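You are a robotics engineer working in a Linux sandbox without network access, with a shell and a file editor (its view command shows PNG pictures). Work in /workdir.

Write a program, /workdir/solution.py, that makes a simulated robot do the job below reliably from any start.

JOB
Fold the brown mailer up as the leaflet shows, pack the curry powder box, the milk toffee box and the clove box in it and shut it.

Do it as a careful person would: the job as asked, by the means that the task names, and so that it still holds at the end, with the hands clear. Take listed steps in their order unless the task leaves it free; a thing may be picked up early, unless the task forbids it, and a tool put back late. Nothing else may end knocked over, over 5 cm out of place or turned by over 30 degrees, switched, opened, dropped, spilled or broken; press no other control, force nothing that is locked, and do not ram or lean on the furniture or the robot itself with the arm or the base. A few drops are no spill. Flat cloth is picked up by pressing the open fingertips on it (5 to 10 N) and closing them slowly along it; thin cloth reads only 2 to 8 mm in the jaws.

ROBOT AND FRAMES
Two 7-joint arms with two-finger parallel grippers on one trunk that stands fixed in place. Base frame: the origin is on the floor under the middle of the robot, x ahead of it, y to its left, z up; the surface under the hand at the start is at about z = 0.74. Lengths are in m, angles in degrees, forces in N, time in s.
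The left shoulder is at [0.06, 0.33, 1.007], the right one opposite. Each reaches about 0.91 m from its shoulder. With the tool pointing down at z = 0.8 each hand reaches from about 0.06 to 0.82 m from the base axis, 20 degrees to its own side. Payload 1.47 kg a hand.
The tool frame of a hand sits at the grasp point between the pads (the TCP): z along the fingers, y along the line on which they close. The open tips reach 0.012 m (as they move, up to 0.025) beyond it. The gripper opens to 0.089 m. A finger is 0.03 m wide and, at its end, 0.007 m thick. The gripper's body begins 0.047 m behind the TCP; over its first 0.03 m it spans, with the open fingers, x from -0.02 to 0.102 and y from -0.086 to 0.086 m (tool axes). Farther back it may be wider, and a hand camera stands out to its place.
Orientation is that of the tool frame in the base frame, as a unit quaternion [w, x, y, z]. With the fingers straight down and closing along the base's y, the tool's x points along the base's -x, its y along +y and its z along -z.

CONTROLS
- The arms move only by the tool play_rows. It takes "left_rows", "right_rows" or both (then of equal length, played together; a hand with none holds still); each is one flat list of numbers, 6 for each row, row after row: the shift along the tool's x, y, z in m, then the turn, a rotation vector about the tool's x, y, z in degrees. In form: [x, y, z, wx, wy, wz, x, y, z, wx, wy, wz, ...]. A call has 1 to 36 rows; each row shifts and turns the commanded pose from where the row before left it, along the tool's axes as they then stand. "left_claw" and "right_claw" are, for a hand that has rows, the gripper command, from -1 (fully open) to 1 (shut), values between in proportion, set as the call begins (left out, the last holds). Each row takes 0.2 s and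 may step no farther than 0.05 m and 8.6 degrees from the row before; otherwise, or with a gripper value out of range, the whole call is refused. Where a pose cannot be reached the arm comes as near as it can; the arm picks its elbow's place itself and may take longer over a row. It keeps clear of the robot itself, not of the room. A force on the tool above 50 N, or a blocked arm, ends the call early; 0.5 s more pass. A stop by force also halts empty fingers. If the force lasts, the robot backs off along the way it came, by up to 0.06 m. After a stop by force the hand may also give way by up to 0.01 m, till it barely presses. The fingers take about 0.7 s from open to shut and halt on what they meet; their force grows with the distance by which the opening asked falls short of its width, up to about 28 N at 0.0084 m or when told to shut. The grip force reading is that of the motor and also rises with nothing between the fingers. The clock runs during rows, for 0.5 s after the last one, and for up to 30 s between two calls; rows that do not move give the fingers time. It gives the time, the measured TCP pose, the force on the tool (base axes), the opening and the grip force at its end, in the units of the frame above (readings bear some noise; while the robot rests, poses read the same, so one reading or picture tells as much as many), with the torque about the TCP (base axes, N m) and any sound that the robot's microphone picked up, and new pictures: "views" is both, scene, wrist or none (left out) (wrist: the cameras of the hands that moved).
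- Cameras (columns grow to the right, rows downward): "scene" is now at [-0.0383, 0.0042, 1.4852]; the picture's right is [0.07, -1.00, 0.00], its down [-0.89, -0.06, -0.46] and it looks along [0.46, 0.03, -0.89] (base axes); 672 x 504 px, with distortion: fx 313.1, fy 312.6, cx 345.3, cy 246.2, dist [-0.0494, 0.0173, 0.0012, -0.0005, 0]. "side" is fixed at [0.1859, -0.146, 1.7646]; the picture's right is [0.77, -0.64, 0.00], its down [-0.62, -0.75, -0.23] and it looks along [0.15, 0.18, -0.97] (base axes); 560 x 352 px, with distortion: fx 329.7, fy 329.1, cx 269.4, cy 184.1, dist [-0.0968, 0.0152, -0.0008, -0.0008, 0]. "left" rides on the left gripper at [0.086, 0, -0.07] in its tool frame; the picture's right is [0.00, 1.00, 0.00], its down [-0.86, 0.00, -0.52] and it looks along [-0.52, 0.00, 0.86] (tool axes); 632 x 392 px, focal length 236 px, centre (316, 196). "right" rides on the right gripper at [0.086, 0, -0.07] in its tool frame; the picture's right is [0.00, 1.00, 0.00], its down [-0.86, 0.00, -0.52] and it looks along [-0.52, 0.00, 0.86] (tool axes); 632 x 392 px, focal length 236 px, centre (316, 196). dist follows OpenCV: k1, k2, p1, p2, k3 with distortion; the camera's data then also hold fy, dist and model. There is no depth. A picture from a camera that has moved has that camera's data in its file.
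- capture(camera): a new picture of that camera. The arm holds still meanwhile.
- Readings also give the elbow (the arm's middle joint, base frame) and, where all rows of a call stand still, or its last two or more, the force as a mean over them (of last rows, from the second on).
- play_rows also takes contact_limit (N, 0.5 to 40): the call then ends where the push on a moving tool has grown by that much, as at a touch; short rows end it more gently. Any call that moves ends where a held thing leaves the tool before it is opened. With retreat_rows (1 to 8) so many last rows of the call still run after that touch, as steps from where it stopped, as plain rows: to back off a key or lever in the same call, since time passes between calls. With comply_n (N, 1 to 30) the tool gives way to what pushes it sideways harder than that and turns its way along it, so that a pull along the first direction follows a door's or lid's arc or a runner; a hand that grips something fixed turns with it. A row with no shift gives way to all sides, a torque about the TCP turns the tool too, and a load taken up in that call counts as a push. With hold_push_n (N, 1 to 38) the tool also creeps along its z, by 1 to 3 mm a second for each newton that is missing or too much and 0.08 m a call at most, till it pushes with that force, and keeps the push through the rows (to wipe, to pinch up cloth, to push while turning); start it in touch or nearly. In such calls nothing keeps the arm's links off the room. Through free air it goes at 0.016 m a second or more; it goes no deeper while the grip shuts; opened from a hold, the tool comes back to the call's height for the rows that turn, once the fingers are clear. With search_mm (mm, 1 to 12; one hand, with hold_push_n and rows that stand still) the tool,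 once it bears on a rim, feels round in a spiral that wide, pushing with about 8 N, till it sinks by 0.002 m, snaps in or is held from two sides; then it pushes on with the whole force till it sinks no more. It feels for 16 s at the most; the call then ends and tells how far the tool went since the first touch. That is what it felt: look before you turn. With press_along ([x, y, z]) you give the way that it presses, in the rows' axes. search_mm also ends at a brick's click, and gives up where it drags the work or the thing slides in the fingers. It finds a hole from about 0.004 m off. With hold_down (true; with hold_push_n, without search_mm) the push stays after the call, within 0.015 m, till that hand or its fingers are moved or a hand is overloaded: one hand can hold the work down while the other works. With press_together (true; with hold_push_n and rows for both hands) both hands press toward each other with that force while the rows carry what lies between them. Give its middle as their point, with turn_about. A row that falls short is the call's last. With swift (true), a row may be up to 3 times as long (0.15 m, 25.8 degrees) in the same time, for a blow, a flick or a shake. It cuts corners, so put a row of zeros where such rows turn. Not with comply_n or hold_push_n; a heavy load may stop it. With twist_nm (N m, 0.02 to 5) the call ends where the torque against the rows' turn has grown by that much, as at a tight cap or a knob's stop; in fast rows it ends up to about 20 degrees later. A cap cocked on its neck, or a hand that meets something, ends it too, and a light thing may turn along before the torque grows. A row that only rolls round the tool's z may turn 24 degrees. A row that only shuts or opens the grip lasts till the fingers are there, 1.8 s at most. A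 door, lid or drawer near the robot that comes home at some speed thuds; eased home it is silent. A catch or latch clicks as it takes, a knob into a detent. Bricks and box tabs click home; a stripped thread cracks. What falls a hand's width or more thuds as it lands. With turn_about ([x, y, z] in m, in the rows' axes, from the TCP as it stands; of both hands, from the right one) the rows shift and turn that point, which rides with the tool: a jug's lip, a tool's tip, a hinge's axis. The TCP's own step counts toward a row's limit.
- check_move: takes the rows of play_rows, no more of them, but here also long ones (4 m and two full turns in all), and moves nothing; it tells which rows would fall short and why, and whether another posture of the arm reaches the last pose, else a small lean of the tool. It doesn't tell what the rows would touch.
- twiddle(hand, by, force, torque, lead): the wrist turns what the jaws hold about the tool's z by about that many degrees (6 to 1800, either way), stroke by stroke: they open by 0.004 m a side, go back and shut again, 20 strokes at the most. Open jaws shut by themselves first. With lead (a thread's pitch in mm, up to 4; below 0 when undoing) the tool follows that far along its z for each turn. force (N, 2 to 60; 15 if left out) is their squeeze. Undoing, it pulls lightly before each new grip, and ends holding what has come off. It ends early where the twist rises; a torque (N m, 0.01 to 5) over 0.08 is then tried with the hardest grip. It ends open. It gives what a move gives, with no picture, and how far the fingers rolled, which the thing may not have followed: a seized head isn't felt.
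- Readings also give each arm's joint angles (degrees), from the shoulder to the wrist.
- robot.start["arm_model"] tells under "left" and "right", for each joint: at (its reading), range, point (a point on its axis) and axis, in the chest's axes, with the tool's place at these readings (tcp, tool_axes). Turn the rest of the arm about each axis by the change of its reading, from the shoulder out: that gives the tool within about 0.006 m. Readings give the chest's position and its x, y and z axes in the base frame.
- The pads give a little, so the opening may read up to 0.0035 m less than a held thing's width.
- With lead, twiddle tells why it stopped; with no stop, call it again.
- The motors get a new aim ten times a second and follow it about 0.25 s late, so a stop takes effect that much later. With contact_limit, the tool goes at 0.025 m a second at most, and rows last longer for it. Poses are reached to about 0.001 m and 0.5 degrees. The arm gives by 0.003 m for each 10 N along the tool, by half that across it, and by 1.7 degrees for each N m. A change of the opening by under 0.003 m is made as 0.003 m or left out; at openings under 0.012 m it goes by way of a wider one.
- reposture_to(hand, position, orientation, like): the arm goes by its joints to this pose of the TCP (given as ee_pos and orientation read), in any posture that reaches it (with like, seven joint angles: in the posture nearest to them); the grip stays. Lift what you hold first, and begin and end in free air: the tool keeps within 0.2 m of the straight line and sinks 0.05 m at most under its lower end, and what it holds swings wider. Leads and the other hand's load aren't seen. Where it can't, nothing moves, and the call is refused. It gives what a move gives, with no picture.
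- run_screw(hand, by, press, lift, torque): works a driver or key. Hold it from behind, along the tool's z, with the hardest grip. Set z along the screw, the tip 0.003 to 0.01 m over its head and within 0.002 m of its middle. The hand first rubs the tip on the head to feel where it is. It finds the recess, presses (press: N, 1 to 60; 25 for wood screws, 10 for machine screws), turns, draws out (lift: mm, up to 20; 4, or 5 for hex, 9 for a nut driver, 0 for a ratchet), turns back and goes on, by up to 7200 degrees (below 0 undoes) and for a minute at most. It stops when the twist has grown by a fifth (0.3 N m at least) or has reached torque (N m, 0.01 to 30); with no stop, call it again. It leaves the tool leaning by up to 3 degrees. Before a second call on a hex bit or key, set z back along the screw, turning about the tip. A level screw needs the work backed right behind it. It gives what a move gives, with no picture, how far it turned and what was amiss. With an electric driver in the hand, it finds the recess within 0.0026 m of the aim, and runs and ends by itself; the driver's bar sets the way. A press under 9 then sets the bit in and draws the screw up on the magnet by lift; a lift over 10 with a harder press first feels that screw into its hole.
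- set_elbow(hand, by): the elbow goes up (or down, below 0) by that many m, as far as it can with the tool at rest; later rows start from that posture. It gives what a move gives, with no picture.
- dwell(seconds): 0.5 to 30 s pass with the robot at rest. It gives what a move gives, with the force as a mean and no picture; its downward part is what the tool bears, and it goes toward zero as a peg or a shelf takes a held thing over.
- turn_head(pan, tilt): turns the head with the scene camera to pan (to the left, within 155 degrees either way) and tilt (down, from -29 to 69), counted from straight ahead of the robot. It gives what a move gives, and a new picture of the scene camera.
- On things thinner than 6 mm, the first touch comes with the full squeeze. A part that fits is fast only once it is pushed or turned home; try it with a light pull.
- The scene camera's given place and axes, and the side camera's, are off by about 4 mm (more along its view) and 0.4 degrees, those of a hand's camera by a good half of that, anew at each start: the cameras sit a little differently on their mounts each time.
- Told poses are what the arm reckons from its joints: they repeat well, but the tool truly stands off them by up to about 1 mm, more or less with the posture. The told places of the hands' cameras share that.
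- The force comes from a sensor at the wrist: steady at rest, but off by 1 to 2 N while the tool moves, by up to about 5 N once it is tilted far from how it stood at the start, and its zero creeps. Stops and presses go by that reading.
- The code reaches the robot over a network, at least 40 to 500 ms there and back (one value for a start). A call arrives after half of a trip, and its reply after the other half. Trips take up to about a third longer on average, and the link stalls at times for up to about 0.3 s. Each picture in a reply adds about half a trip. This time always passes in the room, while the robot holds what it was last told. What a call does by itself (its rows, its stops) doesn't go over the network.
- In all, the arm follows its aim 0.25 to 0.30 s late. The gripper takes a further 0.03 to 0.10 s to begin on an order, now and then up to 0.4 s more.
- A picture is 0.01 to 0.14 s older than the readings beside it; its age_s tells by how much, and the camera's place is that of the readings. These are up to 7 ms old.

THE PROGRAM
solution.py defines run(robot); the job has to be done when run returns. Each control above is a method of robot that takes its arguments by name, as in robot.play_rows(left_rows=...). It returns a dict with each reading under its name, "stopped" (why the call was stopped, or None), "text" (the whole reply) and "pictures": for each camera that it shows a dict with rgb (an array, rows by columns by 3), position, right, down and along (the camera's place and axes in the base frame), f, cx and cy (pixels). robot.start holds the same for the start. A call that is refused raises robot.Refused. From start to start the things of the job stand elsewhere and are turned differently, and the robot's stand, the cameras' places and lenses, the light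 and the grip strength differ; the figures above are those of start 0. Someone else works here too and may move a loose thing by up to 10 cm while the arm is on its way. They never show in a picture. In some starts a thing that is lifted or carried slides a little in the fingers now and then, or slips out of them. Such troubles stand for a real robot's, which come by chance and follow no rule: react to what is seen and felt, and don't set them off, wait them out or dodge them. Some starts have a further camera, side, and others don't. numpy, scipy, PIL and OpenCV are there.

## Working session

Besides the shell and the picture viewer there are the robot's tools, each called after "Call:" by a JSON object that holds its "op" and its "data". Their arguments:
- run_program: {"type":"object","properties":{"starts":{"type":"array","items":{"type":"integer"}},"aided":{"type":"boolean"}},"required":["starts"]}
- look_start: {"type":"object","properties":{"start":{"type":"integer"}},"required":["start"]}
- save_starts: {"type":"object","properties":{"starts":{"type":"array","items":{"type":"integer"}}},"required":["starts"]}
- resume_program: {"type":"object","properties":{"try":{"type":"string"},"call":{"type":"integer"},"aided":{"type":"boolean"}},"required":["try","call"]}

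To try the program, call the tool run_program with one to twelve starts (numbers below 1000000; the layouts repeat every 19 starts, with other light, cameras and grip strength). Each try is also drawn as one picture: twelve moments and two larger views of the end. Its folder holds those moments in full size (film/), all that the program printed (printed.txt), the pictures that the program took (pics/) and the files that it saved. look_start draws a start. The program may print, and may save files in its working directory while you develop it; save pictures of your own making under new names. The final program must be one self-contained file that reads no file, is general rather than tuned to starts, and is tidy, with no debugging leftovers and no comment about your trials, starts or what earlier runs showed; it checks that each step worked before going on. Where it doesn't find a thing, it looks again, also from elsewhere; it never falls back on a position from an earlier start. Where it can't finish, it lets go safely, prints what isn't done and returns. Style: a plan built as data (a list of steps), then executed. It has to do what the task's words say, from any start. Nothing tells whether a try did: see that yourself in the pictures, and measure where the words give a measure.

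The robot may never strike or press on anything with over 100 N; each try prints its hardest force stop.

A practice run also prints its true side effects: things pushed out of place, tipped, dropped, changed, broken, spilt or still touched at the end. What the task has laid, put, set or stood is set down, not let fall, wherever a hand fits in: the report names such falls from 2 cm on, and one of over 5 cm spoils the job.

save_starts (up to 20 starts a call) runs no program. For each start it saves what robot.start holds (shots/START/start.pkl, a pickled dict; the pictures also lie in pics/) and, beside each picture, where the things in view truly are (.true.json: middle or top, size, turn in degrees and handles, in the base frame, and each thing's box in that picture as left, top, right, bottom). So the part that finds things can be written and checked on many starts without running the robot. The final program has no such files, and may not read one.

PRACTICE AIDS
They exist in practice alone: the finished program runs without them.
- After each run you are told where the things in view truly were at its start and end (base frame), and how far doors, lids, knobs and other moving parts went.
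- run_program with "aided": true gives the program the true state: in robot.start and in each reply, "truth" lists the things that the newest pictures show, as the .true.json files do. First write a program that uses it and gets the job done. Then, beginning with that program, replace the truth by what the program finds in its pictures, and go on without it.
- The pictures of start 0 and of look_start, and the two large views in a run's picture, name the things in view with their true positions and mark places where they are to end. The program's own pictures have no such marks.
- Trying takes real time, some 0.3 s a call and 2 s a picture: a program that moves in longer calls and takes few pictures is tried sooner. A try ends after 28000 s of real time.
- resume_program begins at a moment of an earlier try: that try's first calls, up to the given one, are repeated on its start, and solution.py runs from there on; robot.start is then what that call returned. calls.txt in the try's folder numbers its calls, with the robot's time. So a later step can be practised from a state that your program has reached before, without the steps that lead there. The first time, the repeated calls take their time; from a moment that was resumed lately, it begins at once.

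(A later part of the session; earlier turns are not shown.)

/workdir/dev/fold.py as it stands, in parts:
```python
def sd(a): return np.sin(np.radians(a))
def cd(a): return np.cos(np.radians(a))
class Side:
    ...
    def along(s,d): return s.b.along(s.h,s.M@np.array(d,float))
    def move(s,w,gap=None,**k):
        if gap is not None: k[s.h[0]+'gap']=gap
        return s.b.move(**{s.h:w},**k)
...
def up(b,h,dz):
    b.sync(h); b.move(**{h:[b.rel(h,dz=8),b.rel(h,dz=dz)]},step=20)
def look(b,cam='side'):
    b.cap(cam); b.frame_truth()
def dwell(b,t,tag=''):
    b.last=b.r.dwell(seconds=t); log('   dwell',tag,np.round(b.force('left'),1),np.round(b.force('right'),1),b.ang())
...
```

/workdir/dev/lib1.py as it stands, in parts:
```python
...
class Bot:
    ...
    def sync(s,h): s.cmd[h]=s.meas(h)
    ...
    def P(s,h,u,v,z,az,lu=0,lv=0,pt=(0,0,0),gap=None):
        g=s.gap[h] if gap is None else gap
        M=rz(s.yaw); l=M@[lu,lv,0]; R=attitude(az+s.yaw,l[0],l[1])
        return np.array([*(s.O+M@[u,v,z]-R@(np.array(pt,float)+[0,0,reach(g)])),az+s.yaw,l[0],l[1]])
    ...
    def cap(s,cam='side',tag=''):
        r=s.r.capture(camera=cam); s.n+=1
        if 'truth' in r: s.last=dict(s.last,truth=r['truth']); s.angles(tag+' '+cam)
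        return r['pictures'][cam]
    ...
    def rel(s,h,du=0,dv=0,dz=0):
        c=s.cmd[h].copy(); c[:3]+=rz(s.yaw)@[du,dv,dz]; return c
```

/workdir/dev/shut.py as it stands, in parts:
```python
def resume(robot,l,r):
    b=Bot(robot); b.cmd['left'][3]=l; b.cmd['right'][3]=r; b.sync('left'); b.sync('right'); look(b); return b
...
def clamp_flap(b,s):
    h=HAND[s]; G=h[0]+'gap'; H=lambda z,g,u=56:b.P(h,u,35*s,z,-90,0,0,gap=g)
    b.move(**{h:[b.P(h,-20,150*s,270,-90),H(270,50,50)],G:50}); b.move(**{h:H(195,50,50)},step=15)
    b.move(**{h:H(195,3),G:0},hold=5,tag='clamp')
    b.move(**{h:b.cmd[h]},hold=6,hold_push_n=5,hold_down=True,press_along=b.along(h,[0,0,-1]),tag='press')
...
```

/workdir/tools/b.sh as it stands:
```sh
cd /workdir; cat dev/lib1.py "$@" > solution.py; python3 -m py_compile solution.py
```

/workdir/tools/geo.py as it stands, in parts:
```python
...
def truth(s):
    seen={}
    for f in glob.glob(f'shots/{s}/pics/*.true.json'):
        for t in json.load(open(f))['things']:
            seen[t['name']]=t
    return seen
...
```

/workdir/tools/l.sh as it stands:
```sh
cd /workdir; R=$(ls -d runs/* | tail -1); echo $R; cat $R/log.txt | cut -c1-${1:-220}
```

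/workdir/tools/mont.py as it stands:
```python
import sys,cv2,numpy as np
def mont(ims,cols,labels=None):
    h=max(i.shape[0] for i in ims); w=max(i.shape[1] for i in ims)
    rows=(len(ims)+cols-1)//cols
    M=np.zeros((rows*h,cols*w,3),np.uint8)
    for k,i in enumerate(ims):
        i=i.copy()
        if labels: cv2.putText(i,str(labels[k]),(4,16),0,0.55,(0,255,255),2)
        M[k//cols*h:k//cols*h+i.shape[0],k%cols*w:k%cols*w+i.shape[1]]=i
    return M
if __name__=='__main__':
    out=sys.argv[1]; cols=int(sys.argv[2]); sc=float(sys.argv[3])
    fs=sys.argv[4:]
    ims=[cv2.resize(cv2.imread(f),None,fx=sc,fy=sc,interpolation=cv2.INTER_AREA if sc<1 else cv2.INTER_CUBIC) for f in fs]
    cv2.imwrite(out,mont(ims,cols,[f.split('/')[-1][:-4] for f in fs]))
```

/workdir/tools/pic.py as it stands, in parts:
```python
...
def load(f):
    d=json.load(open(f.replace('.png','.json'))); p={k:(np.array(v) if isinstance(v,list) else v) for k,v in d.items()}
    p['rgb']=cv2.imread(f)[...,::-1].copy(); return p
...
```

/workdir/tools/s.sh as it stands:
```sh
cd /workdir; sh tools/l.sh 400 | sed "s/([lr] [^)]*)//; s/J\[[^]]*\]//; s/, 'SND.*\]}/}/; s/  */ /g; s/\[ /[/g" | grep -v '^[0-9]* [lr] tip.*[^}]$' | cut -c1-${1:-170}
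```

```bash
cd /workdir; cat >> dev/shut.py <<'E'
def lidpt(L,a,out=1.5): return np.array([57-a*sd(L)+out*cd(L),62.4+a*cd(L)+out*sd(L)])
def flappt(L,T,r,out=1.5): return lidpt(L,109.6,0)+np.array([-r*sd(L+T)+out*cd(L+T),r*cd(L+T)+out*sd(L+T)])
def kink(b):
    def H(t,r,g=3): u,z=flappt(0,t,r,0); return b.P('left',u,35,z,-90,-t,0,gap=g)
    b.watch=['B','Lid','T']
    b.move(left=[H(t,22.5) for t in(10,20,30,42)],ang=5,hold=3,tag='kink'); dwell(b,3)
    b.move(left=[H(t,22.5) for t in(30,22)],ang=5); b.move(lgap=30,hold=3); b.sync('left'); b.move(left=H(22,90,30),step=15,tag='off')
def shut(b,TP=112):
    b.watch=['B','F','Lid','T','lW','rW']
    def Lf(u,z): return b.P('left',u,42,z,-180,0,14,pt=(-15,-6.5,0),gap=0)
    def Rt(L,a,back=0): u,z=lidpt(L,a,1.5+back); return b.P('right',u,-42,z,0,8,-14,pt=(-15,6.5,0),gap=0)
    def edge(T,dz=0): u,z=flappt(2,T,54); return Lf(u+14,z+dz)
    def face(L,T,back=0): return Lf(*flappt(L,T,40,1.5+back))
    b.move(left=edge(22,50),right=[b.P('right',0,-200,270,0),b.P('right',110,-60,250,0,8,-14)],lgap=0,rgap=0)
    b.move(right=[Rt(2,110,25),Rt(2,55,25),Rt(2,55,2)],step=20,tag='behind')
    b.move(left=edge(22,3),step=20)
    for T in([30,40,50],[60,70,80,90]): b.move(left=[edge(t) for t in T],step=5,hold=2,tag='edge')
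    b.move(left=[face(4,100),face(6,TP)],right=[Rt(4,55),Rt(6,55)],step=5,hold=2,tag='face')
    for A in([12,18],[24,30],[36,42,48],[54,58],[62,66]): b.move(left=[face(L,TP) for L in A],right=[Rt(L,55) for L in A],step=5,hold=2,tag=f'L{A}',views='wrist' if A[0]==54 else 'none')
    b.move(left=[face(66,100,0),face(66,95,12)],step=5,hold=2,tag='let go'); b.move(left=b.P('left',-100,150,180,-180,0,14))
    b.move(right=[Rt(L,a) for L,a in((72,62),(78,70),(84,76),(88,80))],step=4,hold=2,tag='lid')
    b.move(right=b.cmd['right'],hold=15,hold_push_n=12,press_along=b.along('right',[0,0,-1]),tag='press'); dwell(b,5)
    b.move(right=b.rel('right',dz=8),step=2,hold=2,tag='ease'); b.move(right=b.rel('right',dz=12),step=2,hold=2,tag='ease'); up(b,'right',120); b.cap(); dwell(b,20); b.cap()
E
cat > dev/e17.py <<'E'
def run(robot):
    b=resume(robot,-90,135); b.move(right=b.P('right',-40,-230,250,60))
    clamp_flap(b,1); kink(b); b.cap(); look(b); shut(b)
E
sh tools/b.sh dev/fold.py dev/shut.py dev/e17.py; tail -2 runs/038_start9/calls.txt
```

```text
325 789.6 s play_rows
326 789.9 s capture
```

Call:
{"op": "resume_program", "data": {"try": "038_start9", "call": 325, "aided": true}}

```text
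start 9: the program ran to its end; ended at 892 s after 35 calls; force stops 0; side effects: none; picture: runs/039_start9/film.png
truly, at the start (base frame, m): brown mailer middle [0.337, 0.163, 0.741], turned -98.0 degrees; curry powder box middle [0.524, -0.062, 0.75], turned 18.0 degrees; brown mailer inside top [0.341, 0.162, 0.743], turned -98.0 degrees; milk toffee box middle [0.406, -0.136, 0.749], turned 9.0 degrees; clove box middle [0.547, -0.166, 0.749], turned -154.0 degrees; brown mailer back wall middle [0.423, 0.151, 0.741], turned to -0.0 degrees (shut 90.0, open 0.0); brown mailer left back ear middle [0.438, 0.267, 0.741], turned to 0.0 degrees (shut 90.0, open 0.0); brown mailer lid middle [0.508, 0.139, 0.741], turned to -0.0 degrees (shut 90.0, open 0.0); brown mailer left lid wing middle [0.523, 0.245, 0.741], turned to 0.0 degrees (shut 90.0, open 0.0); brown mailer left outer wall middle [0.354, 0.288, 0.741], turned to -0.0 degrees (shut 90.0, open 0.0); brown mailer right inner wall middle [0.311, -0.029, 0.741], turned to 0.0 degrees (shut 90.0, open 0.0); brown mailer right back ear middle [0.406, 0.035, 0.741], turned to 0.0 degrees (shut 90.0, open 0.0); brown mailer right lid wing middle [0.494, 0.033, 0.741], turned to 0.0 degrees (shut 90.0, open 0.0); cup lid middle [0.485, -0.322, 0.746], turned 90.0 degrees; brown mailer right wall top middle [0.315, 0.004, 0.741], turned to 0.0 degrees (shut 90.0, open 0.0); brown mailer left wall top middle [0.358, 0.321, 0.741], turned to 0.0 degrees (shut 90.0, open 0.0)
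truly, at the end (base frame, m): brown mailer middle [0.439, 0.182, 0.741], turned -104.0 degrees; milk toffee box middle [0.421, 0.124, 0.752], turned -10.0 degrees; brown mailer tuck flap middle [0.379, 0.197, 0.859], turned to 47.6 degrees (shut 90.0, open 0.0); brown mailer lid middle [0.448, 0.18, 0.834], turned to 54.2 degrees (shut 90.0, open 0.0); brown mailer right lid wing middle [0.415, 0.1, 0.816], turned to 88.1 degrees (shut 90.0, open 0.0); brown mailer right wall top middle [0.417, 0.092, 0.802], turned to 92.8 degrees (shut 90.0, open 0.0); brown mailer left lid wing middle [0.456, 0.266, 0.816], turned to 88.1 degrees (shut 90.0, open 0.0); brown mailer left wall top middle [0.461, 0.272, 0.802], turned to 93.0 degrees (shut 90.0, open 0.0); brown mailer right inner wall middle [0.418, 0.096, 0.772], turned to 86.5 degrees (shut 90.0, open 0.0); brown mailer right outer wall middle [0.416, 0.089, 0.772], turned to 89.6 degrees (shut 90.0, open 0.0); brown mailer back wall middle [0.493, 0.169, 0.772], turned to 91.2 degrees (shut 90.0, open 0.0); brown mailer front wall middle [0.384, 0.195, 0.772], turned to 90.5 degrees (shut 90.0, open 0.0); brown mailer left outer wall middle [0.462, 0.275, 0.772], turned to 89.6 degrees (shut 90.0, open 0.0); brown mailer left inner wall middle [0.46, 0.268, 0.772], turned to 86.3 degrees (shut 90.0, open 0.0); press spindle middle [0.495, 0.505, 0.789], turned 0.0 degrees; wing nut middle [0.375, 0.515, 0.752], turned -70.0 degrees
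truly, parts that move: brown mailer back wall turns from 90 (shut) to 0 (open) degrees: -0 at the start, -0 to 91.3 on the way, 91.2 at the end; brown mailer left back ear turns from 90 (shut) to 0 (open) degrees: 0 at the start, 0 to 0 on the way, 0 at the end; brown mailer lid turns from 90 (shut) to 0 (open) degrees: -0 at the start, -0 to 86 on the way, 54.2 at the end; brown mailer left lid wing turns from 90 (shut) to 0 (open) degrees: 0 at the start, -0.6 to 145.4 on the way, 88.1 at the end; brown mailer left outer wall turns from 90 (shut) to 0 (open) degrees: -0 at the start, -0 to 89.6 on the way, 89.6 at the end; brown mailer right inner wall turns from 90 (shut) to 0 (open) degrees: 0 at the start, 0 to 86.5 on the way, 86.5 at the end; brown mailer right back ear turns from 90 (shut) to 0 (open) degrees: 0 at the start, 0 to 0 on the way, 0 at the end; brown mailer right lid wing turns from 90 (shut) to 0 (open) degrees: 0 at the start, 0 to 146.8 on the way, 88.1 at the end
```

```bash
cd /workdir; sh tools/s.sh 190 | sed 's/[lr][BF]E=[0-9]* //g; s/[lr]\(I\|O\|Top\)=[0-9]* //g'
```

```text
runs/039_start9
 >> 1 side lW=85 Lid=3 rW=86 T=-1 | [412 190 1] -3 0
 frame [412. 190.3 740. ] -3.0
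5 clamp l tip[56.3 35.2 195.1] F[-0.7 0.7 1.5] gap2.7 
6 press l tip[57.4 34.9 195.1] F[-0.9 1.1 4.7] 
7 kink l tip[41.1 34.5 186.1] F[-0.3 0.2 0.7] B=91 Lid=16 T=22 | [38 0 3] 0 1
 dwell [-0. -0.1 0.9] [-0.5 -1. -0.1] B=91 F=90 lW=85 Lid=16 rW=86 T=22 | [38 0 3] 0 1
10 off l tip[23.4 35.3 256. ] F[-0. 0.8 0.1] B=91 Lid=6 T=10 | [26 1 1] 0 0
 >> 11 side B=91 F=90 lW=85 Lid=6 rW=86 T=10 | [26 1 1] 0 0
 >> 12 side B=91 F=90 lW=85 Lid=6 rW=86 T=10 | [26 1 1] 0 0
 frame [437.9 189.8 740. ] -2.7
14 behind r tip[74.2 -34.7 116.9] F[-0.7 -0.9 0. ] B=91 F=90 lW=85 Lid=6 rW=86 T=10 | [0 0 1] 0 0
16 edge l tip[10.7 48.9 209. ] F[-2.4 1.2 8.7] ERR[0 1 4 0 0 0] B=90 F=90 lW=85 Lid=11 rW=86 T=40 | [0 0 4] 0 3
17 edge l tip[-1.3 47.9 168.5] F[-1.6 1.5 6. ] B=90 lW=85 Lid=14 rW=86 T=78 | [14 -2 1] -4 0
18 face l tip[-5.7 48. 150.8] F[-1.2 1.2 5.6] r tip[68.6 -34.7 117.4] F[-0.5 -0.9 0. ] B=91 lW=85 Lid=18 rW=86 T=102 | [14 -2 1] -4 0
19 L[12, 18] l tip[-23.5 47.7 138.1] F[-0.6 0.6 4.1] r tip[56.9 -34.6 115.3] F[-0.7 -1.3 0.1] B=91 lW=85 Lid=25 rW=86 T=101 | [14 -2 1] -4 0
20 L[24, 30] l tip[-39.2 48.2 124. ] F[-1.1 0.5 3. ] r tip[46.4 -35.1 111.2] F[0.7 -1.5 0.1] B=91 F=90 lW=86 Lid=34 rW=86 T=97 | [14 -2 1] -4 0
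21 L[36, 42, 48] l tip[-55. 49.2 96.1] F[-1.4 0.5 2.5] r tip[32.1 -35.1 100.3] F[0.8 -0.6 0.7] B=91 F=90 lW=88 Lid=50 rW=88 T=92 | [14 -2 1] -5 0
22 L[54, 58] l tip[-59.9 49.5 78.8] F[-1.2 0.3 2.4] r tip[26.6 -34.9 92.9] F[-0.3 -0.8 1. ] B=91 F=90 lW=88 Lid=59 rW=88 T=86 | [17 -3 1] -6 0
23 L[62, 66] l tip[-61.8 49.5 64.1] F[-1.3 0.6 1.8] r tip[22.7 -34.6 86.1] F[-0.3 -1.2 1.4] B=91 F=90 lW=88 Lid=67 rW=88 T=81 | [18 -4 1] -7 0
24 let go l tip[-84.5 48.7 70.8] F[-0.4 0.2 0.9] B=91 F=90 lW=88 Lid=66 rW=88 T=56 | [19 -4 1] -8 0
26 lid r tip[-7.2 -34.1 69. ] F[1.4 -0.8 4. ] B=91 F=90 lW=89 Lid=84 rW=89 T=56 | [3 -8 1] -11 0
27 press r tip[-7.3 -34. 67.1] F[-2.4 -3.8 11. ] B=91 F=90 lW=89 Lid=86 rW=89 T=48 | [3 -8 1] -11 0
 dwell [-0.3 -0. 0.4] [-2.6 -3.8 11.5] B=91 F=90 lW=89 Lid=86 rW=89 T=48 | [3 -8 1] -11 0
28 ease r tip[-7.7 -34.8 67.7] F[-1.5 -0.3 1.7] ERR[0 -1 -7 0 0 0] B=91 F=90 lW=89 Lid=86 rW=89 T=48 | [2 -8 1] -11 0
29 ease r tip[-7.5 -35.2 85.2] F[-0.6 -0.9 1. ] B=91 F=90 lW=88 Lid=71 rW=88 T=48 | [2 -8 1] -11 0
 >> 31 side B=91 F=90 lW=88 Lid=54 rW=88 T=48 | [2 -8 1] -11 0
 dwell [-0.2 0.2 0.8] [-0.4 -1.4 0.2] B=91 F=90 lW=88 Lid=54 rW=88 T=48 | [2 -8 1] -11 0
 >> 32 side B=91 F=90 lW=88 Lid=54 rW=88 T=48 | [2 -8 1] -11 0
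```

```bash
cd /workdir; python3 - <<'E'
s=open('dev/shut.py').read()
i=s.index('def kink')
s=s[:i]+'''def hold_side(b):
    def at(z,g): return b.P('right',-30,-92.3,z,180,-14,0,gap=g)
    b.move(right=[b.P('right',-70,-150,200,180,-14,0),at(100,30)],rgap=30); b.move(right=at(25,30),step=10,contact_limit=8); b.move(right=at(24,9),rgap=0,hold=5,tag='grip wall')
    b.move(right=b.cmd['right'],hold=10,hold_push_n=15,hold_down=True,press_along=b.along('right',[0,0,-1]),tag='hold wall')
def kink(b):
    def H(t,r,g=3): u,z=flappt(0,t,r,0); return b.P('left',u,45,z,-90,-t,0,gap=g)
    b.watch=['B','Lid','T']
    b.move(left=[b.P('left',-20,150,270,-90),H(0,100,50)],lgap=50); b.move(left=H(0,22.5,50),step=15); b.move(left=H(0,22.5),lgap=0,hold=5,tag='clamp')
    b.move(left=[H(t,22.5) for t in(10,20,30,40,50)],ang=5,hold=3,tag='kink'); dwell(b,3)
    b.move(left=[H(t,22.5) for t in(40,27)],ang=5); b.move(lgap=30,hold=3); b.sync('left'); b.move(left=H(27,90,30),step=15,tag='off')
def Lf(b,u,z,v=0): return b.P('left',u,v,z,-180,-8,20,pt=(-15,6.5,0),gap=0)
def flap(b,TP):
    def edge(T,dz=0): u,z=flappt(2,T,54); return b.P('left',u,35,z+dz,-180,0,10,pt=(0,6.5,0),gap=0)
    def face(T): u,z=flappt(2,T,40); return b.P('left',u,35,z,-180,0,10,pt=(-15,6.5,0),gap=0)
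    b.move(left=edge(25,50),lgap=0); b.move(left=edge(25,3),step=20)
    for T in([35,50],[60,70,80,90]): b.move(left=[edge(t) for t in T],step=5,hold=2,tag='edge')
    b.move(left=[face(100),face(TP)],step=5,hold=2,tag='face'); dwell(b,4)
    b.move(left=[face(95),edge(80),edge(65),edge(60,50)],step=8,tag='free')
    b.move(rgap=30,hold=3); up(b,'right',110); b.move(right=b.P('right',-40,-200,230,90))
def shut(b,TP=112):
    b.watch=['B','F','Lid','T','lW','rW']
    def Rt(L,a,back=0): u,z=lidpt(L,a,1.5+back); return b.P('right',u,0,z,0,12,-20,pt=(-15,6.5,0),gap=0)
    def face(L,T,back=0): return Lf(b,*flappt(L,T,42,1.5+back))
    b.move(right=[b.P('right',0,-200,270,0),b.P('right',110,-60,250,0,12,-20)],rgap=0)
    b.move(right=[Rt(2,110,25),Rt(2,60,25),Rt(2,60,1)],step=20,tag='behind')
    b.move(left=[face(3,62,30),face(3,62,8)],step=15)
    for A in([(6,70),(12,80)],[(20,90),(30,95)],[(40,100),(48,106)],[(54,TP),(58,TP)],[(62,TP),(66,TP)]):
        b.move(left=[face(*a) for a in A],right=[Rt(L,np.interp(L,[20,54],[60,40])) for L,T in A],step=5,hold=2,tag=f'L{A}')
    b.move(left=[face(66,100,0),face(66,95,12)],step=5,hold=2,tag='let go'); b.move(left=b.P('left',-100,150,180,-180,0,14))
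    b.move(right=[Rt(L,a) for L,a in((72,50),(78,62),(84,72),(88,80))],step=4,hold=2,tag='lid')
    b.move(right=b.cmd['right'],hold=15,hold_push_n=12,press_along=b.along('right',[0,0,-1]),tag='press'); dwell(b,5)
    b.move(right=b.rel('right',dz=8),step=2,hold=2,tag='ease'); b.move(right=b.rel('right',dz=6),step=2,hold=2,tag='ease'); up(b,'right',120); b.cap(); dwell(b,20); b.cap()
'''
open('dev/shut.py','w').write(s)
E
cat > dev/e17.py <<'E'
def run(robot):
    b=resume(robot,-90,135); hold_side(b); look(b)
    kink(b); flap(b,112); look(b); shut(b)
E
sh tools/b.sh dev/fold.py dev/shut.py dev/e17.py
```

```text
(no output)
```

Call:
{"op": "resume_program", "data": {"try": "038_start9", "call": 325, "aided": true}}

```text
start 9: the program ran to its end; ended at 919 s after 44 calls; force stops 0; side effects: none; picture: runs/040_start9/film.png
truly, at the start (base frame, m): brown mailer middle [0.337, 0.163, 0.741], turned -98.0 degrees; curry powder box middle [0.524, -0.062, 0.75], turned 18.0 degrees; brown mailer inside top [0.341, 0.162, 0.743], turned -98.0 degrees; milk toffee box middle [0.406, -0.136, 0.749], turned 9.0 degrees; clove box middle [0.547, -0.166, 0.749], turned -154.0 degrees; brown mailer back wall middle [0.423, 0.151, 0.741], turned to -0.0 degrees (shut 90.0, open 0.0); brown mailer left back ear middle [0.438, 0.267, 0.741], turned to 0.0 degrees (shut 90.0, open 0.0); brown mailer lid middle [0.508, 0.139, 0.741], turned to -0.0 degrees (shut 90.0, open 0.0); brown mailer left lid wing middle [0.523, 0.245, 0.741], turned to 0.0 degrees (shut 90.0, open 0.0); brown mailer left outer wall middle [0.354, 0.288, 0.741], turned to -0.0 degrees (shut 90.0, open 0.0); brown mailer right inner wall middle [0.311, -0.029, 0.741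], turned to 0.0 degrees (shut 90.0, open 0.0); brown mailer right back ear middle [0.406, 0.035, 0.741], turned to 0.0 degrees (shut 90.0, open 0.0); brown mailer right lid wing middle [0.494, 0.033, 0.741], turned to 0.0 degrees (shut 90.0, open 0.0); cup lid middle [0.485, -0.322, 0.746], turned 90.0 degrees; brown mailer right wall top middle [0.315, 0.004, 0.741], turned to 0.0 degrees (shut 90.0, open 0.0); brown mailer left wall top middle [0.358, 0.321, 0.741], turned to 0.0 degrees (shut 90.0, open 0.0)
truly, at the end (base frame, m): brown mailer middle [0.374, 0.198, 0.741], turned -93.0 degrees; curry powder box middle [0.384, 0.257, 0.753], turned 177.0 degrees; brown mailer inside top [0.378, 0.197, 0.743], turned -93.0 degrees; milk toffee box middle [0.379, 0.141, 0.752], turned -4.0 degrees; clove box middle [0.38, 0.196, 0.752], turned -4.0 degrees; brown mailer lid middle [0.387, 0.197, 0.837], turned to 49.2 degrees (shut 90.0, open 0.0); brown mailer tuck flap middle [0.32, 0.201, 0.86], turned to 65.6 degrees (shut 90.0, open 0.0); brown mailer left lid wing middle [0.377, 0.283, 0.821], turned to 88.0 degrees (shut 90.0, open 0.0); brown mailer left wall top middle [0.379, 0.29, 0.802], turned to 92.9 degrees (shut 90.0, open 0.0); brown mailer right lid wing middle [0.367, 0.113, 0.821], turned to 88.0 degrees (shut 90.0, open 0.0); brown mailer right wall top middle [0.369, 0.105, 0.802], turned to 91.8 degrees (shut 90.0, open 0.0); brown mailer left outer wall middle [0.379, 0.293, 0.772], turned to 89.6 degrees (shut 90.0, open 0.0); brown mailer back wall middle [0.43, 0.194, 0.772], turned to 91.2 degrees (shut 90.0, open 0.0); brown mailer left inner wall middle [0.379, 0.286, 0.772], turned to 86.4 degrees (shut 90.0, open 0.0); brown mailer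 right inner wall middle [0.369, 0.109, 0.772], turned to 87.5 degrees (shut 90.0, open 0.0); brown mailer front wall middle [0.317, 0.201, 0.772], turned to 89.4 degrees (shut 90.0, open 0.0)
truly, parts that move: brown mailer back wall turns from 90 (shut) to 0 (open) degrees: -0 at the start, -0 to 91.3 on the way, 91.2 at the end; brown mailer left back ear turns from 90 (shut) to 0 (open) degrees: 0 at the start, 0 to 0 on the way, 0 at the end; brown mailer lid turns from 90 (shut) to 0 (open) degrees: -0 at the start, -0.2 to 79.4 on the way, 49.2 at the end; brown mailer left lid wing turns from 90 (shut) to 0 (open) degrees: 0 at the start, 0 to 88.7 on the way, 88 at the end; brown mailer left outer wall turns from 90 (shut) to 0 (open) degrees: -0 at the start, -0 to 89.6 on the way, 89.6 at the end; brown mailer right inner wall turns from 90 (shut) to 0 (open) degrees: 0 at the start, 0 to 87.5 on the way, 87.5 at the end; brown mailer right back ear turns from 90 (shut) to 0 (open) degrees: 0 at the start, 0 to 0 on the way, 0 at the end; brown mailer right lid wing turns from 90 (shut) to 0 (open) degrees: 0 at the start, 0 to 88.7 on the way, 88 at the end
```

```bash
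cd /workdir; sh tools/s.sh 190 | sed 's/[lr][BF]E=[0-9]* //g; s/[lr]\(I\|O\|Top\)=[0-9]* //g'
```

```text
runs/040_start9
 >> 1 side lW=85 Lid=3 rW=86 T=-1 | [412 190 1] -3 0
 frame [412. 190.3 740. ] -3.0
4 grip wall r tip[-30.6 -92.9 24.4] F[-0.8 -1.4 -0. ] gap9.5 
5 hold wall r tip[-29.5 -91.2 24.5] F[-2.7 -5.6 14.2] 
 >> 6 side B=90 F=90 Lid=3 rW=86 T=-1 | [2 2 1] 0 0
 frame [414. 192.4 740. ] -3.1
9 clamp l tip[57.2 45. 194.4] F[-1.2 0.4 0.2] gap3.0 B=90 Lid=-0 T=0 | [0 1 2] 0 0
10 kink l tip[40.1 45.3 187.3] F[-2. 3.1 3.7] B=89 Lid=2 T=48 | [2 2 2] 0 0
 dwell [-1.6 2.8 3.9] [-0.8 -2.9 14.5] B=89 F=90 lW=85 Lid=2 rW=86 T=48 | [2 2 2] 0 0
13 off l tip[16.7 44. 252.4] F[0.2 0.2 0.4] B=89 Lid=2 T=25 | [1 2 2] 0 0
16 edge l tip[12.1 28.4 209.8] F[-1.8 0.8 6.7] B=89 Lid=3 T=46 | [2 2 1] 0 0
17 edge l tip[-1.5 28.4 171.8] F[-2. 1. 4.3] B=89 Lid=3 T=90 | [2 2 1] 0 0
18 face l tip[-0.3 28.4 157.4] F[-1.8 1.1 4. ] B=89 Lid=4 T=110 | [2 2 1] 0 0
 dwell [-1.8 1.1 3.7] [-0.1 -1.7 14.8] B=89 F=90 lW=85 Lid=4 rW=86 T=110 | [2 2 1] 0 0
19 free l tip[5.7 28.4 247.4] F[-0.4 0.1 0.6] B=89 Lid=4 T=64 | [2 2 2] 0 0
 >> 23 side B=89 F=89 lW=85 Lid=4 rW=86 T=64 | [0 2 1] -1 0
 frame [413.6 194.2 740. ] -4.2
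25 behind r tip[73. 7.1 122.4] F[-0.6 -1.2 -0.4] B=89 lW=85 Lid=4 rW=86 T=64 | [0 0 1] 0 0
27 L[(6, 70), (12, 80)] l tip[-23.3 -6.2 170.1] F[-0.1 -0.1 2. ] r tip[61.1 7.1 121.9] F[-0.4 -0.9 -0.1] B=90 lW=85 Lid=10 rW=86 T=81 | [0 0 1] 0 0
28 L[(20, 90), (30, 95)] l tip[-49.1 -7. 134.6] F[-0.5 0.3 2.9] r tip[47. 7.2 110.6] F[0.6 -1.3 1.4] B=91 F=89 lW=85 Lid=24 rW=86 T=98 | [0 0 1] 0 0
29 L[(40, 100), (48, 106)] l tip[-60.4 -6.7 99. ] F[-1.8 -0.4 2.8] r tip[40.6 7.2 94.1] F[0.3 -0.9 2. ] B=91 F=89 lW=87 Lid=40 rW=88 T=108 | [0 0 1] 0 0
30 L[(54, 112), (58, 112)] l tip[-61.3 -6.8 79.9] F[-1.9 0.5 1.9] r tip[40. 6.8 84.4] F[0.7 -0.5 3.5] B=91 F=89 lW=88 Lid=50 rW=88 T=113 | [0 0 1] 0 0
31 L[(62, 112), (66, 112)] l tip[-62.5 -6.8 65.1] F[-2.2 1.2 1.7] r tip[36.7 7. 79.7] F[0.3 -1.6 3.9] B=91 F=89 lW=88 Lid=58 rW=88 T=113 | [0 0 1] 0 0
32 let go l tip[-86.1 -6.1 71.9] F[-0.5 0.4 1.3] B=91 F=89 lW=88 Lid=59 rW=88 T=86 | [0 0 1] 0 0
34 lid r tip[-4.7 6.7 68.4] F[2.6 -2.1 6.3] ERR[3 0 3 0 0 0] B=91 F=89 lW=89 Lid=77 rW=89 T=66 | [-37 0 1] 1 0
35 press r tip[-5. 6.9 67.2] F[0.4 -5. 11.3] B=91 F=89 lW=89 Lid=79 rW=89 T=66 | [-37 0 1] 1 0
 dwell [-0.6 0.5 0.8] [0.3 -4.8 11.6] B=91 F=89 lW=89 Lid=79 rW=89 T=66 | [-37 0 1] 1 0
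36 ease r tip[-6.8 7.2 68.9] F[0.8 -1.2 3.5] ERR[-2 0 -6 0 0 0] B=91 F=89 lW=89 Lid=77 rW=89 T=66 | [-38 0 1] 1 0
37 ease r tip[-5.8 6.8 80.2] F[0.3 -1.3 0.8] B=91 F=89 lW=88 Lid=61 rW=88 T=66 | [-40 1 1] 1 0
 >> 39 side B=91 F=89 lW=88 Lid=49 rW=88 T=66 | [-40 1 1] 1 0
 dwell [-0.6 0.3 0.8] [-0.5 -1.1 0.1] B=91 F=89 lW=88 Lid=49 rW=88 T=66 | [-40 1 1] 1 0
 >> 40 side B=91 F=89 lW=88 Lid=49 rW=88 T=66 | [-40 1 1] 1 0
```

```bash
cd /workdir; python3 - <<'E'
s=open('dev/shut.py').read()
s=s.replace("def Rt(L,a,back=0): u,z=lidpt(L,a,1.5+back)","def Rt(L,a,back=0): u,z=lidpt(L,a,-1.5+back)")
s=s.replace("flappt(L,T,42,1.5+back)","flappt(L,T,37,1.5+back)")
s=s.replace("Rt(L,np.interp(L,[20,54],[60,40]))","Rt(L,60)").replace("[(62,TP),(66,TP)]","[(62,TP),(68,TP-4)]").replace("[face(66,100,0),face(66,95,12)]","[face(68,100,0),face(68,100,14)]").replace("((72,50),(78,62),(84,72),(88,80))","((72,60),(78,62),(84,70),(88,80))").replace("Rt(2,60,1)","Rt(2,60,4)")
open('dev/shut.py','w').write(s)
E
cat > dev/e17.py <<'E'
def run(robot):
    b=resume(robot,-180,90); shut(b)
E
sh tools/b.sh dev/fold.py dev/shut.py dev/e17.py; sed -n 348,351p runs/040_start9/calls.txt
```

```text
348 846.5 s play_rows
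349 849.8 s play_rows
350 850.0 s capture
351 854.5 s play_rows
```

Call:
{"op": "resume_program", "data": {"try": "040_start9", "call": 349, "aided": true}}

```text
start 9: the program ran to its end; ended at 919 s after 20 calls; force stops 0; side effects: none; picture: runs/041_start9/film.png
truly, at the start (base frame, m): brown mailer middle [0.337, 0.163, 0.741], turned -98.0 degrees; curry powder box middle [0.524, -0.062, 0.75], turned 18.0 degrees; brown mailer inside top [0.341, 0.162, 0.743], turned -98.0 degrees; milk toffee box middle [0.406, -0.136, 0.749], turned 9.0 degrees; clove box middle [0.547, -0.166, 0.749], turned -154.0 degrees; brown mailer back wall middle [0.423, 0.151, 0.741], turned to -0.0 degrees (shut 90.0, open 0.0); brown mailer left back ear middle [0.438, 0.267, 0.741], turned to 0.0 degrees (shut 90.0, open 0.0); brown mailer lid middle [0.508, 0.139, 0.741], turned to -0.0 degrees (shut 90.0, open 0.0); brown mailer left lid wing middle [0.523, 0.245, 0.741], turned to 0.0 degrees (shut 90.0, open 0.0); brown mailer left outer wall middle [0.354, 0.288, 0.741], turned to -0.0 degrees (shut 90.0, open 0.0); brown mailer right inner wall middle [0.311, -0.029, 0.741], turned to 0.0 degrees (shut 90.0, open 0.0); brown mailer right back ear middle [0.406, 0.035, 0.741], turned to 0.0 degrees (shut 90.0, open 0.0); brown mailer right lid wing middle [0.494, 0.033, 0.741], turned to 0.0 degrees (shut 90.0, open 0.0); cup lid middle [0.485, -0.322, 0.746], turned 90.0 degrees; brown mailer right wall top middle [0.315, 0.004, 0.741], turned to 0.0 degrees (shut 90.0, open 0.0); brown mailer left wall top middle [0.358, 0.321, 0.741], turned to 0.0 degrees (shut 90.0, open 0.0)
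truly, at the end (base frame, m): brown mailer middle [0.402, 0.196, 0.741], turned -94.0 degrees; curry powder box middle [0.41, 0.255, 0.753], turned 176.0 degrees; brown mailer inside top [0.406, 0.196, 0.743], turned -94.0 degrees; milk toffee box middle [0.404, 0.143, 0.752], turned -5.0 degrees; clove box middle [0.404, 0.196, 0.752], turned -4.0 degrees; brown mailer lid middle [0.402, 0.196, 0.8], turned to 91.2 degrees (shut 90.0, open 0.0); brown mailer left wall top middle [0.408, 0.289, 0.802], turned to 92.9 degrees (shut 90.0, open 0.0); brown mailer right wall top middle [0.396, 0.104, 0.802], turned to 91.8 degrees (shut 90.0, open 0.0); brown mailer back wall middle [0.458, 0.193, 0.772], turned to 91.2 degrees (shut 90.0, open 0.0); brown mailer left lid wing middle [0.408, 0.281, 0.778], turned to 89.0 degrees (shut 90.0, open 0.0); brown mailer tuck flap middle [0.348, 0.2, 0.771], turned to 88.4 degrees (shut 90.0, open 0.0); brown mailer right lid wing middle [0.397, 0.112, 0.778], turned to 89.0 degrees (shut 90.0, open 0.0); brown mailer front wall middle [0.345, 0.2, 0.772], turned to 89.2 degrees (shut 90.0, open 0.0); brown mailer left outer wall middle [0.408, 0.292, 0.772], turned to 89.6 degrees (shut 90.0, open 0.0); brown mailer left inner wall middle [0.408, 0.285, 0.772], turned to 86.4 degrees (shut 90.0, open 0.0); brown mailer right inner wall middle [0.396, 0.108, 0.772], turned to 87.5 degrees (shut 90.0, open 0.0)
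truly, parts that move: brown mailer back wall turns from 90 (shut) to 0 (open) degrees: -0 at the start, -0 to 91.3 on the way, 91.2 at the end; brown mailer left back ear turns from 90 (shut) to 0 (open) degrees: 0 at the start, 0 to 0 on the way, 0 at the end; brown mailer lid turns from 90 (shut) to 0 (open) degrees: -0 at the start, -0.2 to 91.2 on the way, 91.2 at the end; brown mailer left lid wing turns from 90 (shut) to 0 (open) degrees: 0 at the start, 0 to 89 on the way, 89 at the end; brown mailer left outer wall turns from 90 (shut) to 0 (open) degrees: -0 at the start, -0 to 89.6 on the way, 89.6 at the end; brown mailer right inner wall turns from 90 (shut) to 0 (open) degrees: 0 at the start, 0 to 87.5 on the way, 87.5 at the end; brown mailer right back ear turns from 90 (shut) to 0 (open) degrees: 0 at the start, 0 to 0 on the way, 0 at the end; brown mailer right lid wing turns from 90 (shut) to 0 (open) degrees: 0 at the start, 0 to 89 on the way, 89 at the end
```

```bash
cd /workdir; sh tools/s.sh 190 | sed 's/[lr][BF]E=[0-9]* //g; s/[lr]\(I\|O\|Top\)=[0-9]* //g'
```

```text
runs/041_start9
 >> 1 side B=89 F=89 lW=85 Lid=4 rW=86 T=64 | [414 194 1] -4 0
 frame [413.6 194.2 740. ] -4.2
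3 behind r tip[71.2 6.1 120.8] F[-0.5 -1.5 -0.4] B=89 lW=85 Lid=4 rW=86 T=64 | [0 0 1] 0 0
5 L[(6, 70), (12, 80)] l tip[-18.3 -6.9 170.2] F[0.1 0.2 2.1] r tip[56.3 6.6 119. ] F[-0.4 -1.1 0. ] B=91 lW=85 Lid=12 rW=86 T=79 | [-1 0 1] 0 0
6 L[(20, 90), (30, 95)] l tip[-45. -7.5 137.8] F[-0.3 0.1 4.1] r tip[40.8 6.4 112.8] F[-0.7 -1. 0.2] B=91 F=89 lW=85 Lid=29 rW=86 T=94 | [-1 0 1] 0 0
7 L[(40, 100), (48, 106)] l tip[-58.5 -7.1 102.9] F[-2.4 0.4 2.8] r tip[27.1 6.6 101. ] F[0.4 -0.6 2. ] B=91 F=89 lW=88 Lid=45 rW=88 T=107 | [-1 0 1] 0 0
8 L[(54, 112), (58, 112)] l tip[-60.3 -7.4 83.9] F[-2.9 0.4 2.2] r tip[21. 6.3 92.7] F[0.8 -0.9 2.9] B=91 F=89 lW=88 Lid=55 rW=88 T=113 | [-1 0 1] 0 0
9 L[(62, 112), (68, 108)] l tip[-65.5 -7.8 66.2] F[-2.5 0.3 1.2] r tip[16.8 6.2 83.3] F[0.3 -1. 3.6] B=91 F=89 lW=88 Lid=66 rW=88 T=106 | [1 0 1] 0 0
10 let go l tip[-81.3 -6. 70.7] F[-0.3 0.2 1.1] B=91 F=89 lW=88 Lid=66 rW=88 T=104 | [1 0 1] 0 0
12 lid r tip[-5.4 6.7 66.4] F[2.9 -1. 6.6] ERR[3 0 4 0 0 0] B=91 F=89 lW=89 Lid=88 rW=89 T=91 | [-11 1 1] 0 0
13 press r tip[-5.5 6.7 64.4] F[0.5 -3.7 11.4] B=91 F=89 lW=89 Lid=91 rW=89 T=88 | [-11 1 1] 0 0
 dwell [-0.3 0.1 1. ] [0.3 -3.6 12. ] B=91 F=89 lW=89 Lid=91 rW=89 T=88 | [-11 1 1] 0 0
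14 ease r tip[-7.7 6.1 65.6] F[0. -1. 1.9] ERR[-2 0 -7 0 0 0] B=91 F=89 lW=89 Lid=91 rW=89 T=88 | [-12 1 1] 0 0
15 ease r tip[-4.7 6.8 78.3] F[-0.6 -1.4 -0. ] B=91 F=89 lW=89 Lid=91 rW=89 T=88 | [-12 1 1] 0 0
 >> 17 side B=91 F=89 lW=89 Lid=91 rW=89 T=88 | [-12 1 1] 0 0
 dwell [-0.4 -0. 0.9] [-0.4 -1.2 -0.1] B=91 F=89 lW=89 Lid=91 rW=89 T=88 | [-12 1 1] 0 0
 >> 18 side B=91 F=89 lW=89 Lid=91 rW=89 T=88 | [-12 1 1] 0 0
```

```bash
cd /workdir; python3 tools/mont.py pics/a.png 2 1 shots/1/pics/000_left.png shots/16/pics/000_left.png shots/3/pics/000_scene.png shots/16/pics/000_scene.png; python3 - <<'E'
import sys; sys.path.insert(0,'tools')
from geo import truth
import pickle,numpy as np
for s in range(19):
    T=truth(s); m=T['brown mailer']; d=pickle.load(open(f'shots/{s}/start.pkl','rb'))
    print(s,m['centre'],m['yaw']+90,m.get('foot_top_z'),[(n[:3],T[n]['centre'][:2],T[n]['yaw']) for n in('curry powder box','milk toffee box','clove box') if n in T],d['head pan, tilt'],np.round(d['left_ee_pos'],2),np.round(d['right_ee_pos'],2))
print(d.keys()); print(d['pictures']['left'].keys()); print({k:(v if k not in('joints',) else '') for k,v in d['arm_model']['left'].items()} if isinstance(d['arm_model']['left'],dict) else d['arm_model']['left'])
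E
```

```text
0 [0.329, 0.158, 0.741] 33.0 [0.74, 0.743] [('cur', [0.385, -0.202], 142.0), ('mil', [0.482, -0.196], 102.0), ('clo', [0.242, -0.149], -91.0)] [3.7, 62.9] [0.43 0.18 1.08] [ 0.55 -0.33  0.97]
1 [0.395, 0.163, 0.741] -35.0 [0.74, 0.743] [('cur', [0.577, -0.196], -175.0), ('mil', [0.464, -0.135], 69.0), ('clo', [0.366, -0.2], 35.0)] [10.4, 59.9] [0.43 0.17 1.07] [ 0.52 -0.23  0.99]
2 [0.31, 0.188, 0.741] 18.0 [0.74, 0.743] [('cur', [0.281, -0.125], -23.0), ('mil', [0.381, -0.119], -111.0), ('clo', [0.472, -0.105], 95.0)] [17.7, 65.3] [0.53 0.28 0.99] [ 0.55 -0.33  0.99]
3 [0.341, 0.214, 0.741] 20.0 [0.74, 0.743] [('cur', [0.281, -0.033], -108.0), ('mil', [0.473, -0.087], 85.0), ('clo', [0.355, -0.175], 33.0)] [0.3, 61.6] [0.41 0.21 1.05] [ 0.45 -0.12  1.  ]
4 [0.438, 0.212, 0.741] -23.0 [0.74, 0.743] [('cur', [0.377, -0.115], -113.0), ('mil', [0.469, -0.125], -71.0), ('clo', [0.556, -0.093], 137.0)] [13.3, 58.9] [0.4  0.22 1.04] [ 0.43 -0.16  1.07]
5 [0.365, 0.168, 0.741] -12.0 [0.74, 0.743] [('cur', [0.295, -0.126], 116.0), ('mil', [0.62, -0.108], -75.0), ('clo', [0.452, -0.088], -144.0)] [9.6, 59.3] [0.41 0.22 1.08] [ 0.43 -0.18  1.02]
6 [0.373, 0.201, 0.741] -10.0 [0.74, 0.743] [('cur', [0.313, -0.089], 121.0), ('mil', [0.53, -0.024], -25.0), ('clo', [0.469, -0.117], -96.0)] [18.0, 59.5] [0.46 0.28 1.  ] [ 0.44 -0.13  1.06]
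7 [0.323, 0.092, 0.741] 2.0 [0.74, 0.743] [('cur', [0.294, -0.196], -86.0), ('mil', [0.381, -0.247], 159.0), ('clo', [0.592, -0.241], 134.0)] [-5.1, 58.0] [0.45 0.11 0.98] [ 0.39 -0.26  1.06]
8 [0.331, 0.185, 0.741] 6.0 [0.74, 0.743] [('cur', [0.589, -0.056], -118.0), ('mil', [0.369, -0.068], -158.0), ('clo', [0.468, -0.082], 108.0)] [3.7, 58.5] [0.43 0.24 1.01] [ 0.44 -0.14  1.05]
9 [0.337, 0.163, 0.741] -8.0 [0.74, 0.743] [('cur', [0.524, -0.062], 18.0), ('mil', [0.406, -0.136], 9.0), ('clo', [0.547, -0.166], -154.0)] [-1.7, 59.8] [0.42 0.19 1.06] [ 0.44 -0.13  1.04]
10 [0.397, 0.142, 0.741] 30.0 [0.74, 0.743] [('cur', [0.383, -0.155], 84.0), ('mil', [0.517, -0.117], 173.0), ('clo', [0.527, -0.213], -154.0)] [4.4, 58.6] [0.43 0.17 1.03] [ 0.58 -0.28  0.98]
11 [0.427, 0.208, 0.741] 8.0 [0.74, 0.743] [('cur', [0.334, -0.08], -175.0), ('mil', [0.37, -0.202], 85.0), ('clo', [0.605, 0.03], 93.0)] [-1.1, 57.3] [0.4  0.23 1.06] [ 0.44 -0.16  1.  ]
12 [0.327, 0.093, 0.741] 5.0 [0.74, 0.743] [('cur', [0.603, -0.201], 54.0), ('mil', [0.497, -0.158], 41.0), ('clo', [0.366, -0.199], 42.0)] [-9.0, 59.1] [0.44 0.13 1.03] [ 0.43 -0.26  1.05]
13 [0.424, 0.164, 0.741] 10.0 [0.74, 0.743] [('cur', [0.578, -0.007], 5.0), ('mil', [0.361, -0.134], 53.0), ('clo', [0.615, -0.179], 134.0)] [14.5, 57.9] [0.41 0.22 1.03] [ 0.44 -0.15  1.03]
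14 [0.416, 0.275, 0.741] 5.0 [0.74, 0.743] [('cur', [0.339, -0.041], 134.0), ('mil', [0.583, 0.002], 22.0), ('clo', [0.463, -0.034], -103.0)] [19.4, 60.4] [0.43 0.32 1.06] [ 0.46 -0.03  1.08]
15 [0.377, 0.09, 0.741] 20.0 [0.74, 0.743] [('cur', [0.277, -0.199], -104.0), ('mil', [0.361, -0.233], -93.0), ('clo', [0.497, -0.236], 50.0)] [2.0, 62.3] [0.38 0.11 1.08] [ 0.41 -0.22  1.05]
16 [0.393, 0.182, 0.741] 22.0 [0.74, 0.743] [('cur', [0.267, -0.065], 118.0), ('mil', [0.37, -0.109], 32.0), ('clo', [0.499, -0.144], 53.0)] [12.7, 60.5] [0.42 0.19 1.06] [ 0.44 -0.14  1.05]
17 [0.432, 0.142, 0.741] 19.0 [0.74, 0.743] [('cur', [0.397, -0.117], -73.0), ('mil', [0.516, -0.129], -123.0), ('clo', [0.647, -0.103], 175.0)] [2.3, 54.4] [0.41 0.21 1.08] [ 0.6  -0.2   0.98]
18 [0.381, 0.183, 0.741] -6.0 [0.74, 0.743] [('cur', [0.543, -0.032], 82.0), ('mil', [0.314, -0.115], 70.0), ('clo', [0.432, -0.071], 10.0)] [9.6, 59.2] [0.39 0.25 1.07] [ 0.44 -0.13  0.99]
dict_keys(['stopped', 'text', 't', 'left_ee_pos', 'left_orientation', 'left_contact_force', 'left_moment', 'left_finger_gap', 'left_finger_force', 'left_joint angles', 'left_elbow', 'right_ee_pos', 'right_orientation', 'right_contact_force', 'right_moment', 'right_finger_gap', 'right_finger_force', 'right_joint angles', 'right_elbow', 'chest position', 'chest axes', 'head pan, tilt', 'pictures', 'arm_model'])
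dict_keys(['position', 'right', 'down', 'along', 'f', 'cx', 'cy', 'age_s', 'rgb'])
{'at': [64.33, -36.19, -36.33, 124.14, -20.54, 86.64, -145.09], 'range': [[-175.0, 175.0], [-116.0, 118.0], [-175.0, 175.0], [-3.0, 181.0], [-175.0, 175.0], [-95.0, 178.0], [-175.0, 175.0]], 'point': [[0.06, 0.33, 0.0], [0.06, 0.33, 0.0], [-0.0149, 0.4859, 0.2365], [0.0279, 0.4686, 0.2614], [0.3273, 0.2928, 0.3136], [0.3273, 0.2928, 0.3136], [0.3896, 0.2494, 0.2166]], 'axis': [[0.0, 0.0, -1.0], [0.9013, 0.4332, 0.0], [0.2558, -0.5322, -0.8071], [0.519, 0.7799, -0.3498], [-0.8186, 0.5713, 0.0592], [0.5723, 0.8201, 0.0003], [0.0003, -0.0006, 1.0]], 'slides': [False, False, False, False, False, False, False], 'tcp': [0.3896, 0.2495, 0.0668], 'tool_axes': [[-1.0, -0.0001, 0.0003], [-0.0001, 1.0, 0.0006], [-0.0003, 0.0006, -1.0]]}
```

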